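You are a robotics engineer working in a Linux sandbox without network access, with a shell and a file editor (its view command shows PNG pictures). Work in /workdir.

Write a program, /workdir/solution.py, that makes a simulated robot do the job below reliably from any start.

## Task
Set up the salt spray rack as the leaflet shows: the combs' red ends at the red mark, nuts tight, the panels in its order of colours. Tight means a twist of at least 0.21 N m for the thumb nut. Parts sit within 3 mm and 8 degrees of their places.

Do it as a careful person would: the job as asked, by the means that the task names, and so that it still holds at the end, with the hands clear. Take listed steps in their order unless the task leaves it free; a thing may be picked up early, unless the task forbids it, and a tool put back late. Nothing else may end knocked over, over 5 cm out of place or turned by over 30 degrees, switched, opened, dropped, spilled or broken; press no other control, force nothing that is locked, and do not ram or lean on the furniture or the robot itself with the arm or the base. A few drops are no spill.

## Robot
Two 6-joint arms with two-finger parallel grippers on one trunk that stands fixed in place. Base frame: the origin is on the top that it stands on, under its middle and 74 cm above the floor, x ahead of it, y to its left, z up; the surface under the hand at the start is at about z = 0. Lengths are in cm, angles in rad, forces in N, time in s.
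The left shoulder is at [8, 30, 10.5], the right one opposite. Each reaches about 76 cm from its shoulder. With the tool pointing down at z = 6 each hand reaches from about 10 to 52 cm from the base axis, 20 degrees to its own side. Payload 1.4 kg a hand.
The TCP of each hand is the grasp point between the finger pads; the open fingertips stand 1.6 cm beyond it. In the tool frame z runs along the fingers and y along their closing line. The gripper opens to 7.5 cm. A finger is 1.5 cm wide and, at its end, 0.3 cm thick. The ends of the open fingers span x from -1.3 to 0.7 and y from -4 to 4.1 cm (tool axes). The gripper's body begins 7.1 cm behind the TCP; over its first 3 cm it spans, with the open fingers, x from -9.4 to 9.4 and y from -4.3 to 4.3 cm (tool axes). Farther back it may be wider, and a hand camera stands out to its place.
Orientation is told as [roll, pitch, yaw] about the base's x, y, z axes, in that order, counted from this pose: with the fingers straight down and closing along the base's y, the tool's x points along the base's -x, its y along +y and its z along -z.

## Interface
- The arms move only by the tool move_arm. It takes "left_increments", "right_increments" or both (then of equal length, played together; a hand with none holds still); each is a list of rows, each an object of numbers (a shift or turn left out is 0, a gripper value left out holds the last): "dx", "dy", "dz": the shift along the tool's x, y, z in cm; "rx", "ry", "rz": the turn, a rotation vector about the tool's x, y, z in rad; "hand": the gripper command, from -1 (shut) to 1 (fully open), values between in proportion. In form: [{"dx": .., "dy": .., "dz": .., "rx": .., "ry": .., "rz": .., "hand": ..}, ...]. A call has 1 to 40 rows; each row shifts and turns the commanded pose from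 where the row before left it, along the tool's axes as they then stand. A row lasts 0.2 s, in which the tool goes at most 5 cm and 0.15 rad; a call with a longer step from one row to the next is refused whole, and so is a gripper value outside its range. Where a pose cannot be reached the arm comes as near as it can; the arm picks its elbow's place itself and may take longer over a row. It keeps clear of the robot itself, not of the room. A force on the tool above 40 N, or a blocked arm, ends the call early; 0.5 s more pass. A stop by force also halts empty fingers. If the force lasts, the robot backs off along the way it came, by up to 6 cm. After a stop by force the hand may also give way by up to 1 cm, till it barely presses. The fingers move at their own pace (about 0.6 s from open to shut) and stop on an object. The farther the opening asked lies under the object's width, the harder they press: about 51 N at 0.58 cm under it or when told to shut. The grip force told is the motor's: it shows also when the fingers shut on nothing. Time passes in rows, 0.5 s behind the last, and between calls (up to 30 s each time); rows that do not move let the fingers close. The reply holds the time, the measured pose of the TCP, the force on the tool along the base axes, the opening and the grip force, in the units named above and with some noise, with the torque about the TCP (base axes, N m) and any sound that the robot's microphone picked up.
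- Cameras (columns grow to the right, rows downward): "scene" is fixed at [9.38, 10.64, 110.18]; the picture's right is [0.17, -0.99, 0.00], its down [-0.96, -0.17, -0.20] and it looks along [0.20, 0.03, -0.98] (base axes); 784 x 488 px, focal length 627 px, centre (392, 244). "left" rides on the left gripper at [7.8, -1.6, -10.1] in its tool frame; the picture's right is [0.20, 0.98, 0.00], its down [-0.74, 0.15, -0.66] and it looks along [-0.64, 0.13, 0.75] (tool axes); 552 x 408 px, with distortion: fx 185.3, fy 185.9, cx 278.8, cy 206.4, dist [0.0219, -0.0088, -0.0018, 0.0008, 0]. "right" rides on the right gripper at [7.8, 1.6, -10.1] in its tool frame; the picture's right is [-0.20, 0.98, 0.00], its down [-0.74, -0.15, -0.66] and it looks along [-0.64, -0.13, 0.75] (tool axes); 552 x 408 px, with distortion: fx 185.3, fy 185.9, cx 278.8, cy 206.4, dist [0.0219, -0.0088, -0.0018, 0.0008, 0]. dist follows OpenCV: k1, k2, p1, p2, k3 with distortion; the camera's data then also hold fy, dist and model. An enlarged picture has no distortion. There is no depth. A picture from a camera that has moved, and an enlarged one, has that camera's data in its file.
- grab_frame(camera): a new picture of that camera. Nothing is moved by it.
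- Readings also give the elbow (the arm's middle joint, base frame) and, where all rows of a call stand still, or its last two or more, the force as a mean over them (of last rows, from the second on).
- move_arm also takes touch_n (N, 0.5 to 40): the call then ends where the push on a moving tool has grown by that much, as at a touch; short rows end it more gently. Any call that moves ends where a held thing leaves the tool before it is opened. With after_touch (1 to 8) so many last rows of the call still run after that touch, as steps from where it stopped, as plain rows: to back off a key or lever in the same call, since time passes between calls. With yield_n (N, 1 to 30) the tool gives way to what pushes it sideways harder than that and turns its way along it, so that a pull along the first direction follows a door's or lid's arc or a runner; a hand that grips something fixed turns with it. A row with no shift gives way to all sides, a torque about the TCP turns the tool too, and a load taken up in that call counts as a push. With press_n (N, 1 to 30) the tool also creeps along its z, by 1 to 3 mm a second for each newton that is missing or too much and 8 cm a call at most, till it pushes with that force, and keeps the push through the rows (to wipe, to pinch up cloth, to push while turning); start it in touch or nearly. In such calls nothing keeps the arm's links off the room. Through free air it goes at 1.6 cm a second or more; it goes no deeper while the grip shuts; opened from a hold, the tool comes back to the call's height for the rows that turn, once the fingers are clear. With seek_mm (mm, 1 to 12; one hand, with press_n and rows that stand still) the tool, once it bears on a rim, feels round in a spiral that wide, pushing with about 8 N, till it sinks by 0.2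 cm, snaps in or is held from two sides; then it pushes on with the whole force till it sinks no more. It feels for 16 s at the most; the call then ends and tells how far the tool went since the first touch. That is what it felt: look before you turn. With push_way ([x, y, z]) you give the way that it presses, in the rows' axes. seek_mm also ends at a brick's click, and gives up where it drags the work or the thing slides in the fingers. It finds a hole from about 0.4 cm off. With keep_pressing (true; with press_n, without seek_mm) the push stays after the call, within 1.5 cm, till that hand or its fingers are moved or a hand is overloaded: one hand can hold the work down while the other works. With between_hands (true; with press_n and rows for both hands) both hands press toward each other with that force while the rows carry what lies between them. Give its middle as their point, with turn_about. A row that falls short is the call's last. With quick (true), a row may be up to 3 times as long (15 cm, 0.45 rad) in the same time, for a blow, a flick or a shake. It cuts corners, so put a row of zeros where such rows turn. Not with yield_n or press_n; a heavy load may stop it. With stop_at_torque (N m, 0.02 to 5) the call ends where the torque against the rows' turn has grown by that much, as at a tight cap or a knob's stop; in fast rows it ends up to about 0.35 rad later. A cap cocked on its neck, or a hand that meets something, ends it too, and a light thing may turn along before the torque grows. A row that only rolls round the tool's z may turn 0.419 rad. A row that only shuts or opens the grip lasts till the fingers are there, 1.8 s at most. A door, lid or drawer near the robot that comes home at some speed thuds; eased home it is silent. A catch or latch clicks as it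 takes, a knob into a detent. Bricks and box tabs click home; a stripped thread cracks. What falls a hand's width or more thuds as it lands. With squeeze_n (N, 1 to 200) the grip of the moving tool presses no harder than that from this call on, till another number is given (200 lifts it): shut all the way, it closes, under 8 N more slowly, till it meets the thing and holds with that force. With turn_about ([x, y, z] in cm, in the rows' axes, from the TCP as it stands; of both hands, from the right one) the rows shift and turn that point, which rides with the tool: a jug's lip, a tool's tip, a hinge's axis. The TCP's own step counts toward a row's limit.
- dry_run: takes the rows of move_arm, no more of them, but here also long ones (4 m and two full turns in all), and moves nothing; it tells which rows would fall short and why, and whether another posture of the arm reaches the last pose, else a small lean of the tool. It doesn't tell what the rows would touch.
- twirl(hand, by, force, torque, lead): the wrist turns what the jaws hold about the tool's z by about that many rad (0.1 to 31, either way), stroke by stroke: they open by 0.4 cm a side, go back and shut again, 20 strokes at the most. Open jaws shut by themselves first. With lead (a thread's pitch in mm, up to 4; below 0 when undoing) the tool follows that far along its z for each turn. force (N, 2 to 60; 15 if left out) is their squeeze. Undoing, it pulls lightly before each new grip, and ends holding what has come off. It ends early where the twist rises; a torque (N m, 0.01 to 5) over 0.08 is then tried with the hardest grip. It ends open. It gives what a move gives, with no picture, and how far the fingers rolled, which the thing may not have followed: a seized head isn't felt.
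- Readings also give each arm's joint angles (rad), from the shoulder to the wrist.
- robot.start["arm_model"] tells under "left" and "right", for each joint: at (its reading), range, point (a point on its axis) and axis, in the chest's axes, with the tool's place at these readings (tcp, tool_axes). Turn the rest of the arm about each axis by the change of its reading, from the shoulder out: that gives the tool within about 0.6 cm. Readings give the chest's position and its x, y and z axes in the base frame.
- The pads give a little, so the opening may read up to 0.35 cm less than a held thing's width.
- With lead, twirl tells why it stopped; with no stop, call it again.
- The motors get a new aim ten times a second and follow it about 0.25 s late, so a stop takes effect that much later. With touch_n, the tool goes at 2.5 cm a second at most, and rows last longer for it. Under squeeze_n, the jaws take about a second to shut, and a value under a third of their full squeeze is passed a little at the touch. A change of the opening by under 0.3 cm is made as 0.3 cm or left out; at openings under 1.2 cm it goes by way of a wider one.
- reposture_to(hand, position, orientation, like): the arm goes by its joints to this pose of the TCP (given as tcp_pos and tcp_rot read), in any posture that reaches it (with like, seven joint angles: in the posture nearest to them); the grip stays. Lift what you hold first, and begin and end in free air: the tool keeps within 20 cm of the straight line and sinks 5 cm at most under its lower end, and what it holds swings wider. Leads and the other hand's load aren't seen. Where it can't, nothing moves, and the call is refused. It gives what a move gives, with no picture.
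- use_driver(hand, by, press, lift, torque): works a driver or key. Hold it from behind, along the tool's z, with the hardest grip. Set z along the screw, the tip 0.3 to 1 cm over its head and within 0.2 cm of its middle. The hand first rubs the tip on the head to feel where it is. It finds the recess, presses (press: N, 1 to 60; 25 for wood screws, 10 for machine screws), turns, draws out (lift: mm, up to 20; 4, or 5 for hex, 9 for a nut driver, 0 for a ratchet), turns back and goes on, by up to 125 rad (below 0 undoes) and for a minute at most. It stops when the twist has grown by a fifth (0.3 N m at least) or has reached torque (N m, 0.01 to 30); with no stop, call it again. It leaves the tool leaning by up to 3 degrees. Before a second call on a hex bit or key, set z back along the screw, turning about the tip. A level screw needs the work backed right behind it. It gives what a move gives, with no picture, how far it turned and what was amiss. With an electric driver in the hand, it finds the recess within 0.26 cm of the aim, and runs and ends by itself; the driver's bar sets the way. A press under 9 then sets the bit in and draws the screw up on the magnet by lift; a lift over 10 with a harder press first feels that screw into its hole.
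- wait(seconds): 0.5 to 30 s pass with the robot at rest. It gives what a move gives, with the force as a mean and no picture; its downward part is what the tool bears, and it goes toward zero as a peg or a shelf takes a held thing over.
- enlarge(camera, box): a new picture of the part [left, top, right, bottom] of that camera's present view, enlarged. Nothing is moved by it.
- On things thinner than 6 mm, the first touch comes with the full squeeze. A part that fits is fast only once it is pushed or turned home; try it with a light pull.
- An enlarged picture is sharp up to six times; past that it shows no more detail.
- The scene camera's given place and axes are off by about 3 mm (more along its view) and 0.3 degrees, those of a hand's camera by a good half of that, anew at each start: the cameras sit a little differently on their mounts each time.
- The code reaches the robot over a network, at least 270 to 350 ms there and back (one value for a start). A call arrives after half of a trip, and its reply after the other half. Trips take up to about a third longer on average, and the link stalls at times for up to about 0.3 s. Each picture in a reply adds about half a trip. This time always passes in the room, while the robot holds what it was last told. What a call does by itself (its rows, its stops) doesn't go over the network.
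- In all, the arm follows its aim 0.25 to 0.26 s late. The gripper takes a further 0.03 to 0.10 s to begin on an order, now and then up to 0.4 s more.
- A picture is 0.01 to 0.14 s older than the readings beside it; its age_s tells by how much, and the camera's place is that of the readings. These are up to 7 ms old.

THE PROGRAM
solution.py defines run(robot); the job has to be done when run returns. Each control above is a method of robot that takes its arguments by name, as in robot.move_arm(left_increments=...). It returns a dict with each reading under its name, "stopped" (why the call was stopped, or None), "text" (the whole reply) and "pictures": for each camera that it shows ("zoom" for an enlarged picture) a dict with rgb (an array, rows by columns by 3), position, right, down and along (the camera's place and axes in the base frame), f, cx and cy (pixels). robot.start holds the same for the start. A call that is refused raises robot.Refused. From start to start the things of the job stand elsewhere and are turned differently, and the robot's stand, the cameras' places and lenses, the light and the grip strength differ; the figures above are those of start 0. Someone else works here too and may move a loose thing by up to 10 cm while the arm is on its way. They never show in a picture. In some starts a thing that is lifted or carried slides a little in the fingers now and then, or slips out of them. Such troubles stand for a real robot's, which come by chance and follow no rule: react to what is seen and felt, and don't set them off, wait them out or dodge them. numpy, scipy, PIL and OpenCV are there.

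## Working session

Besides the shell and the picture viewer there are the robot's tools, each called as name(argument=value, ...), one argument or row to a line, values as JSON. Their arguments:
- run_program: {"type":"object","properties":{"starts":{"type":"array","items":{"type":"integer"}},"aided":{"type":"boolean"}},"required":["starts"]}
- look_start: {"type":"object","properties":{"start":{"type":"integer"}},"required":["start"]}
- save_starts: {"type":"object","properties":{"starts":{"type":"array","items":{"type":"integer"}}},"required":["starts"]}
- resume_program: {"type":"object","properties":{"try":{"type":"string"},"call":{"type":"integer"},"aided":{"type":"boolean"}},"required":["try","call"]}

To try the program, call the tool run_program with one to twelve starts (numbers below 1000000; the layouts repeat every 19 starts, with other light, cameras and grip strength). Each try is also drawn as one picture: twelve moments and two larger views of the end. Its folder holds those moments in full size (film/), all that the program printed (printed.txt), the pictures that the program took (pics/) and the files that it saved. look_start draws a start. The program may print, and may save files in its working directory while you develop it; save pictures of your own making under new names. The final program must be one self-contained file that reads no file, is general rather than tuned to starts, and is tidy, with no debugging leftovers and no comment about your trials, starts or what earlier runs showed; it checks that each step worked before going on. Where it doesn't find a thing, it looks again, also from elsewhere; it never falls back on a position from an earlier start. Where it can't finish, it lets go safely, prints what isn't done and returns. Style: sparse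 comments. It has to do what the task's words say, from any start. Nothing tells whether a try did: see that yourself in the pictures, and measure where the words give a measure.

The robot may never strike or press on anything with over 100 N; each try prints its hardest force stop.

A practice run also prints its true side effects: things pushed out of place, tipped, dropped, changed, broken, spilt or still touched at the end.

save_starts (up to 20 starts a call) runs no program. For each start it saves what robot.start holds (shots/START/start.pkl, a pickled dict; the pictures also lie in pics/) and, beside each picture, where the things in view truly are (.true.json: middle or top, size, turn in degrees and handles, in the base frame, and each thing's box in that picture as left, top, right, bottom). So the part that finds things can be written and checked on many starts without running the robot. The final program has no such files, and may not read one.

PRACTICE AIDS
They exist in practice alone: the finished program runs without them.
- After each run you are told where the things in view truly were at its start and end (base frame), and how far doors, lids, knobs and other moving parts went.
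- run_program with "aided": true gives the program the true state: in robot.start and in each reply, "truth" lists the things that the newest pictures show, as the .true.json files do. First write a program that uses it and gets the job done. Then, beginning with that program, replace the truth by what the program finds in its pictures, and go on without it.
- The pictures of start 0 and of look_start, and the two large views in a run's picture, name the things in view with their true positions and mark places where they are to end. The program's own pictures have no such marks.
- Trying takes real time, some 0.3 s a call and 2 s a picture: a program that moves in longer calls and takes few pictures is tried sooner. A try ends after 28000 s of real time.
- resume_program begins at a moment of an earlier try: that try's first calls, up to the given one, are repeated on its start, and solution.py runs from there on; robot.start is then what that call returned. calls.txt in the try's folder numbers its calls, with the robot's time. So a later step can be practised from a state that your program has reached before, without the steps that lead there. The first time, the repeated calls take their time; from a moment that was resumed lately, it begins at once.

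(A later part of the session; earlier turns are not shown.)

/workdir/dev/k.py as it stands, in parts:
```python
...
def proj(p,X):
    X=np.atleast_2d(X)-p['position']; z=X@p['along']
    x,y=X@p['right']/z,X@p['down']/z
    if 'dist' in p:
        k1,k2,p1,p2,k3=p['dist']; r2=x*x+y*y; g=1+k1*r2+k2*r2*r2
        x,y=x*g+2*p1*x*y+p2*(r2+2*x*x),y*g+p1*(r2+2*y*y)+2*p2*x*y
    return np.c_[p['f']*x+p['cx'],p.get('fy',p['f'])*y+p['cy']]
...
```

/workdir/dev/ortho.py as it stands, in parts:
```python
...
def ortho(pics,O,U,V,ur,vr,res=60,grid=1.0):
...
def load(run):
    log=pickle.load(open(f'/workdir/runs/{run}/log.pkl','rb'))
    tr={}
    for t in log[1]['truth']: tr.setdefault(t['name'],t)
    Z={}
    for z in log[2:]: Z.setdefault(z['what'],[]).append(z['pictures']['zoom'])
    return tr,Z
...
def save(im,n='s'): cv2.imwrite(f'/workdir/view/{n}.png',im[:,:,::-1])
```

```bash
cd /workdir; python3 - <<'E'
import pickle,numpy as np,glob
np.set_printoptions(precision=2,suppress=True,linewidth=200)
for f in sorted(glob.glob('runs/011*/log.pkl')):
    log=pickle.load(open(f,'rb'))
    for i,(n,e0,e1,l0,l1,E,fit,b) in enumerate(log):
        print(n[0],np.degrees(e1),'xy',np.hypot(E[:-1,0],E[:-1,1])*10,'end',E[-1,:3]*10)
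        if i%14==13: print(np.degrees(fit).T,np.degrees(b))
E
```

```text
l [-0.14  0.28  0.32  0.03 -0.09  0.65] xy [1.5  1.22 0.74 0.51 0.97 0.51 0.51 0.99] end [ 0.2  -0.11 -0.27]
l [ 0.25  0.25 -0.45  0.34 -0.23 -1.29] xy [1.24 1.18 0.72 1.51 0.82 0.56 0.81 0.72 0.44] end [ 0.24  0.12 -0.48]
l [-0.03 -0.15  0.21  0.   -0.05 -0.29] xy [0.93 1.37] end [-0.17  0.18  0.12]
l [ 0.02  0.32 -0.47  0.58  0.18 -1.05] xy [1.46 1.25] end [ 0.08  0.11 -0.29]
l [-0.15  0.44 -0.08  0.12 -0.21 -0.87] xy [0.91 1.77 1.89 0.57 0.53 0.17 0.43 0.53] end [0.34 0.17 0.26]
l [ 0.17  0.06  0.15 -0.35 -0.44 -1.34] xy [1.48 2.4  1.48 0.52 0.96] end [ 0.35 -0.22  0.71]
l [-0.22 -0.04  0.2  -0.04  0.13  0.68] xy [1.11 0.62 0.67] end [-0.02 -0.02  0.44]
l [-0.04  0.45  0.04  0.05 -0.08  0.58] xy [0.99 1.07 0.68 0.58] end [ 0.15  0.22 -0.83]
l [-0.01  0.39 -0.28  0.31 -0.08  0.5 ] xy [0.69 1.14 0.71 1.09 0.49] end [-0.05 -0.21 -0.3 ]
l [-0.04 -0.17  0.1   0.08 -0.11  0.83] xy [1.08] end [ 0.05 -0.14 -0.36]
l [-0.08  0.04 -0.09  0.23  0.05 -1.2 ] xy [0.56 1.41 0.78 0.9  0.28 0.48] end [ 0.02  0.18 -0.36]
l [ 0.06  0.55 -0.17  0.11 -0.13  0.88] xy [0.7  2.03] end [ 0.22 -0.06 -0.42]
l [-0.    0.13 -0.11  0.2   0.   -1.  ] xy [0.61 1.2  0.62 0.64 0.69] end [0.08 0.05 0.25]
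l [ 0.05  0.2   0.06 -0.21 -0.11  0.74] xy [1.48 1.75 1.57 1.   0.55 0.82 1.5  0.94 0.61] end [ 0.16 -0.03  0.25]
[[ 0.12  0.04 -0.03 -0.01 -0.05 -0.16]
 [ 0.26  0.52  0.95  1.41  0.7   1.67]
 [ 0.   -0.31 -0.01 -0.14  0.01  0.  ]
 [ 0.    0.76  0.23  0.22  0.02  0.  ]] [[ 0.66 -0.09  0.   -0.57 -0.27 -0.6 ]
 [ 0.13 -0.08  0.   -0.6   0.13 -0.49]]
r [-0.12  0.32  0.09 -0.54 -0.13 -0.91] xy [2.62 1.2  0.6  1.17] end [0.28 0.19 0.48]
r [ 0.09  0.24 -0.45  0.48 -0.35  0.65] xy [1.01 0.71 1.12 1.16 0.94 0.77] end [ 0.29  0.02 -0.36]
r [ 0.16 -0.12 -0.   -0.01  0.04 -0.94] xy [1.62 1.71 1.3  0.62 0.42 0.67 0.54] end [-0.14 -0.12  0.19]
r [-0.13  0.22 -0.1   0.2   0.06  1.29] xy [1.22 0.92 1.14 0.79 0.64] end [0.04 0.16 0.04]
r [-0.08  0.41  0.16 -0.15 -0.14 -0.78] xy [0.51 1.07 0.54 1.04 0.42 1.76] end [-0.22 -0.21  0.13]
r [-0.37 -0.39  0.03  0.   -0.05  1.58] xy [2.77 1.24 0.58 0.85] end [-0.08 -0.21 -0.05]
r [ 0.14  0.37 -0.16  0.19  0.09 -0.72] xy [1.28 0.73] end [-0.07  0.25  0.62]
r [-0.04  0.31  0.4  -0.29  0.06  1.85] xy [1.42 1.62 0.4  0.36 0.49 0.39 0.53 0.34 1.14] end [ 0.03  0.67 -0.04]
r [ 0.1   0.24 -0.1   0.11  0.08 -0.61] xy [1.09 0.97 0.61 1.08 0.35 1.17 1.49 1.   0.58] end [ 0.23  0.4  -0.26]
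r [ 0.35  0.15  0.17 -0.14 -0.21 -1.15] xy [1.14 1.88 2.37 1.08 0.72 0.35] end [ 0.07  0.04 -0.58]
r [ 0.01  0.06 -0.17  0.31  0.04 -0.96] xy [1.13 1.8  0.55 0.36 0.47 0.86 0.37 1.39] end [ 0.   -0.07 -0.31]
r [ 0.02  0.42 -0.06 -0.07  0.12 -1.12] xy [1.68 2.51 2.87 0.2 ] end [0.04 0.12 0.15]
r [-0.02  0.31 -0.28  0.38  0.16 -0.67] xy [0.63 0.85 0.94 0.35 0.37 0.48 0.78 0.31] end [-0.11  0.11 -0.03]
r [ 0.11 -0.01  0.43 -0.49  0.06 -0.74] xy [1.41 0.43 0.6  0.49 0.7 ] end [0.3  0.32 0.88]
[[ 0.15  0.14  0.08 -0.1  -0.05  0.09]
 [ 0.49  0.53  0.84  1.13  0.93  1.76]
 [ 0.   -0.52 -0.08  0.07 -0.12  0.  ]
 [ 0.    0.35  0.14  0.53  0.04  0.  ]] [[ 0.16 -0.19  0.   -0.5  -0.05 -0.6 ]
 [ 0.39 -0.37  0.   -0.07  0.15 -0.6 ]]
l [-0.21  0.32 -0.43  0.55  0.09  0.9 ] xy [1.27 0.74 0.43 0.53 0.56 0.97] end [ 0.15 -0.21  0.43]
l [-0.11 -0.33  0.34 -0.05  0.02 -1.03] xy [1.51 1.09 0.86 0.87 0.44] end [-0.18  0.05  0.69]
l [-0.01  0.04  0.03  0.11 -0.1   0.41] xy [0.89 1.57 0.96 0.52 0.75 0.95 0.83 1.05 0.62] end [ 0.46 -0.34  0.41]
l [ 0.3   0.05  0.11  0.18  0.06 -0.89] xy [2.75 0.99 0.58 0.6 ] end [0.1  0.06 0.27]
l [-0.12  0.03  0.57 -0.29  0.17 -1.22] xy [0.94 1.81 1.89 1.78] end [0.21 0.08 0.12]
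l [-0.24  0.13 -0.19 -0.    0.51 -0.27] xy [1.19 0.58 0.47] end [ 0.06 -0.14 -0.14]
l [-0.04  0.19  0.19 -0.25  0.16 -1.22] xy [1.64 1.13 0.55 1.29 0.65] end [-0.01  0.06 -0.82]
l [-0.06  0.22  0.06 -0.27  0.13  0.79] xy [1.27 1.03 0.45 1.02 0.39 0.14 0.38 0.39 0.92] end [-0.29  0.66 -0.1 ]
l [-0.21  0.17  0.15 -0.16  0.01  0.88] xy [1.87 1.21 1.46 0.73 0.75 0.39 0.43 0.53 0.48] end [1.13 0.19 1.03]
l [-0.37 -0.29  0.12  0.13  0.06  1.3 ] xy [2.25 2.04 1.52 0.52] end [-0.32  0.17 -0.59]
l [-0.18  0.03 -0.02  0.02  0.43 -1.14] xy [1.27 1.32] end [ 0.17 -0.29 -0.02]
l [ 0.1   0.48 -0.06  0.08 -0.03  1.02] xy [0.16 1.72 1.6  1.51 1.97 1.67] end [-0.16 -0.08  0.37]
l [-0.1   0.02  0.15 -0.49 -0.06 -0.87] xy [2.08 1.3  1.57] end [ 0.35  0.35 -0.26]
l [ 0.11  0.42 -0.5   0.31 -0.15 -0.91] xy [0.44 3.66 0.7  1.36] end [-0.06 -0.19 -0.81]
[[ 0.02 -0.05 -0.15  0.35  0.07 -0.14]
 [ 0.45  0.53  1.14  1.58  1.    1.34]
 [ 0.   -0.2  -0.09 -0.28 -0.08  0.  ]
 [ 0.    0.77  0.05  0.02  0.03  0.  ]] [[ 0.6   0.19  0.   -0.08 -0.13 -0.6 ]
 [ 0.36 -0.41  0.   -0.6  -0.12 -0.34]]
r [-0.02  0.41  0.3  -0.26 -0.18 -1.13] xy [0.68 1.38 0.93 2.95 1.11 2.29 0.41] end [-0.08  0.13  0.35]
r [ 0.24 -0.05  0.3  -0.17 -0.33  1.21] xy [0.34 2.15 0.37 0.58 1.23 0.38 0.85] end [0.07 0.03 0.69]
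r [ 0.05  0.09 -0.03 -0.1   0.09 -1.06] xy [1.49 1.74] end [ 0.1  -0.22  0.36]
r [-0.03  0.23 -0.1   0.03  0.31  1.31] xy [0.93 0.92 0.77 0.52] end [0.28 0.05 0.52]
r [-0.41  0.39  0.19 -0.32 -0.13 -0.88] xy [2.21 0.64 1.52 0.7  0.68 0.62 0.4  1.22 1.01] end [ 0.36 -0.02  0.13]
r [-0.49 -0.22  0.15 -0.17 -0.03  0.68] xy [2.43 0.82 0.88 1.17 1.25 0.43 1.22 0.94 0.77] end [-0.11 -0.7  -0.24]
r [-0.18  0.18 -0.07  0.39  0.2  -1.02] xy [0.49 1.88 1.22 1.02] end [-0.01 -0.29  0.08]
r [-0.16  0.54 -0.21 -0.03  0.11  0.93] xy [1.6  0.79 1.   1.12 1.17 0.94 0.55 0.47 0.4 ] end [-0.05  0.34 -0.02]
r [-0.19  0.19 -0.02  0.22  0.42 -1.17] xy [0.61 1.16 0.52] end [0.22 0.05 0.56]
r [-0.04 -0.14  0.56 -0.49 -0.08  1.06] xy [1.   0.81 1.05 0.6  0.77 0.76 0.37 0.4  1.14] end [-0.69  0.48 -0.36]
r [-0.   -0.01  0.07  0.04 -0.03 -1.38] xy [1.01 0.88 0.21] end [-0.14  0.01  0.06]
r [ 0.16  0.45 -0.48  0.32 -0.09 -1.4 ] xy [1.9  1.86 0.88 0.47] end [0.01 0.15 0.77]
r [ 0.06  0.43 -0.2   0.13  0.21  0.9 ] xy [0.68 0.53] end [ 0.29 -0.11  0.43]
r [-0.05  0.41  0.2  -0.2   0.23 -1.35] xy [1.68 1.74 2.03 0.44 0.75 0.3 ] end [0.01 0.21 0.7 ]
[[ 0.05  0.12  0.06 -0.16  0.04 -0.47]
 [ 0.49  0.26  0.94  1.07  0.98  1.72]
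 [ 0.   -0.18 -0.12  0.14 -0.04  0.  ]
 [ 0.    0.86  0.17  0.21  0.03 -0.  ]] [[-0.19  0.54  0.   -0.14  0.11 -0.6 ]
 [ 0.3   0.19  0.   -0.18 -0.07 -0.58]]
```

```bash
cd /workdir/dev; python3 - <<'E'
import pickle,glob
seen=set()
def walk(x):
    if isinstance(x,dict):
        if 'name' in x and 'centre' in x:
            k=(x['name'],tuple(x['size']))
            if x['name'] in('panel block','funnel stand') and (k,tuple(x['centre'])) not in seen: seen.add((k,tuple(x['centre']))); print(x)
        else:
            for v in x.values(): walk(v)
    elif isinstance(x,(list,tuple)):
        for v in x: walk(v)
for f in glob.glob('../runs/00[57]*/log.pkl'):
    print(f); walk(pickle.load(open(f,'rb')))
E
cat > m3.py <<'E'
from ortho import *
import json
def ld(f):
    p=json.load(open(f+'.json')); p={k:np.array(v) if isinstance(v,list) else v for k,v in p.items()}; p['rgb']=cv2.imread(f+'.png')[:,:,::-1].copy(); return p
if __name__=='__main__':
    p=ld('../runs/003_start2/pics/003_zoom'); print({k:v for k,v in p.items() if k!='rgb'})
    save(cv2.resize(p['rgb'],None,fx=2,fy=2,interpolation=cv2.INTER_CUBIC))
E
python3 m3.py
```

```text
../runs/005_start4/log.pkl
../runs/007_start10/log.pkl
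../runs/005_start8/log.pkl
../runs/007_start3/log.pkl
../runs/005_start5/log.pkl
{'position': array([-16.24,  19.78, 144.23]), 'right': array([ 0.047, -0.999,  0.   ]), 'down': array([-0.948, -0.045, -0.315]), 'along': array([ 0.315,  0.015, -0.949]), 'f': 2181.0, 'cx': 349.7, 'cy': 761.3, 'age_s': 0.076}
```

View /workdir/view/s.png

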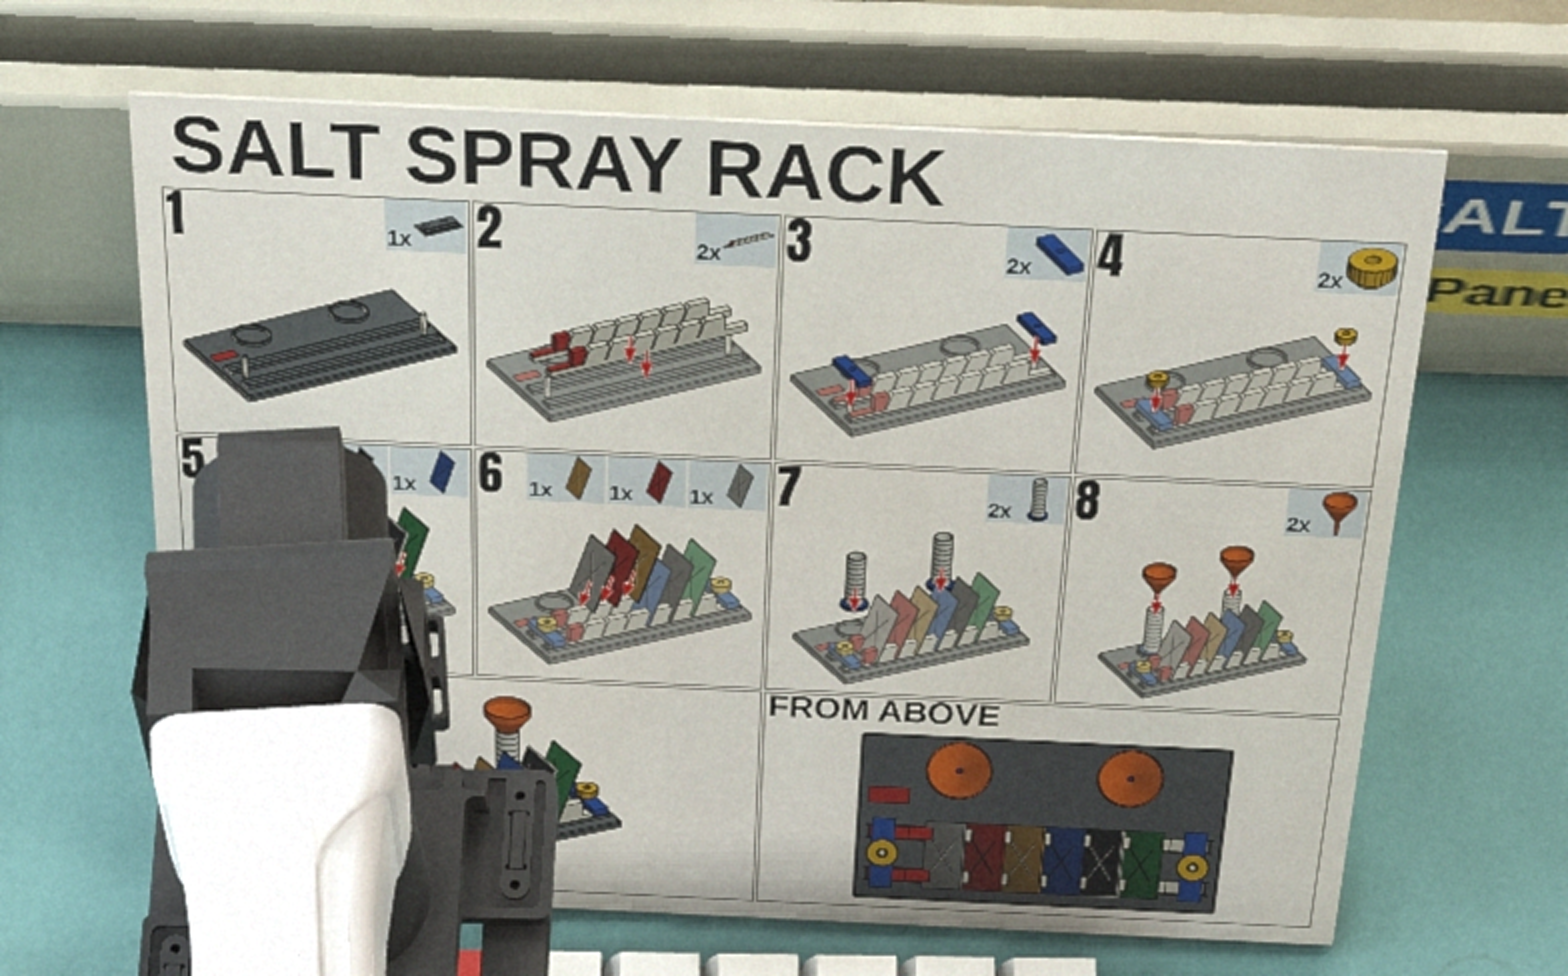

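```bash
cd /workdir/dev; cat > m4.py <<'E'
from m3 import *
from scipy.optimize import least_squares
p=ld('../runs/003_start2/pics/003_zoom')
def axes_(v):
    x,y,yaw,t,W,H,s=v; U=np.array([np.cos(yaw),np.sin(yaw),0]); N=np.array([-np.sin(yaw),np.cos(yaw),0]); V=N*np.sin(t)+np.array([0,0,np.cos(t)])
    return np.array([x,y,0.3]),U,V
def f(v):
    O,U,V=axes_(v); W,H,s=v[4:]
    P=proj(p,[O-U*W/2+V*H,O+U*W/2+V*H,O+U*W/2,O+U*s])*2
    return (P-[[130,96],[1447,155],[1334,943],[556,910]]).ravel()
r=least_squares(f,[55,20,-1.57,0.5,44,33,-5]); print(r.x,np.degrees(r.x[2:4]),r.fun)
O,U,V=axes_(r.x)
a=ortho([ld('../runs/003_start2/pics/009_zoom')],O,U,V,(0,24),(-1,11),res=50)
pb=ld('../runs/003_start2/pics/011_zoom'); ps=ld('../runs/003_start2/pics/012_zoom')
T=[t for t in json.load(open('../shots/2/pics/000_scene.true.json'))['things'] if 'panel' in t['name']]
c=np.array([t['centre'] for t in T]); C=c.mean(0); y=np.radians(T[0]['yaw']); Ux=np.array([np.cos(y),np.sin(y),0]); Uy=np.array([-np.sin(y),np.cos(y),0]); print((c-C)@Ux,(c-C)@Uy)
b=ortho([pb],[C[0],C[1],0.6],Ux,Uy,(-14,14),(-5,5),res=42)
d=ortho([ps],[37.7,-11.3,0.8],[0,-1,0],[1,0,0],(-9,9),(-4,6),res=33)
e=ortho([ps],[37.7,-11.3,4.8],[0,-1,0],[1,0,0],(-9,9),(-4,6),res=33)
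save(vst([a,b,hst([d,e])]))
E
python3 m4.py
```

```text
[54.808 21.115 -1.575  0.542 42.182 29.843 -7.249] [-90.229  31.077] [-0.041  0.952  0.041 -0.947 -0.07   1.504  0.07  -1.509]
[ 2.037 -9.955 10.09  -5.974  5.704 -1.902] [-0.049  0.026 -0.052  0.046  0.007  0.023]
```

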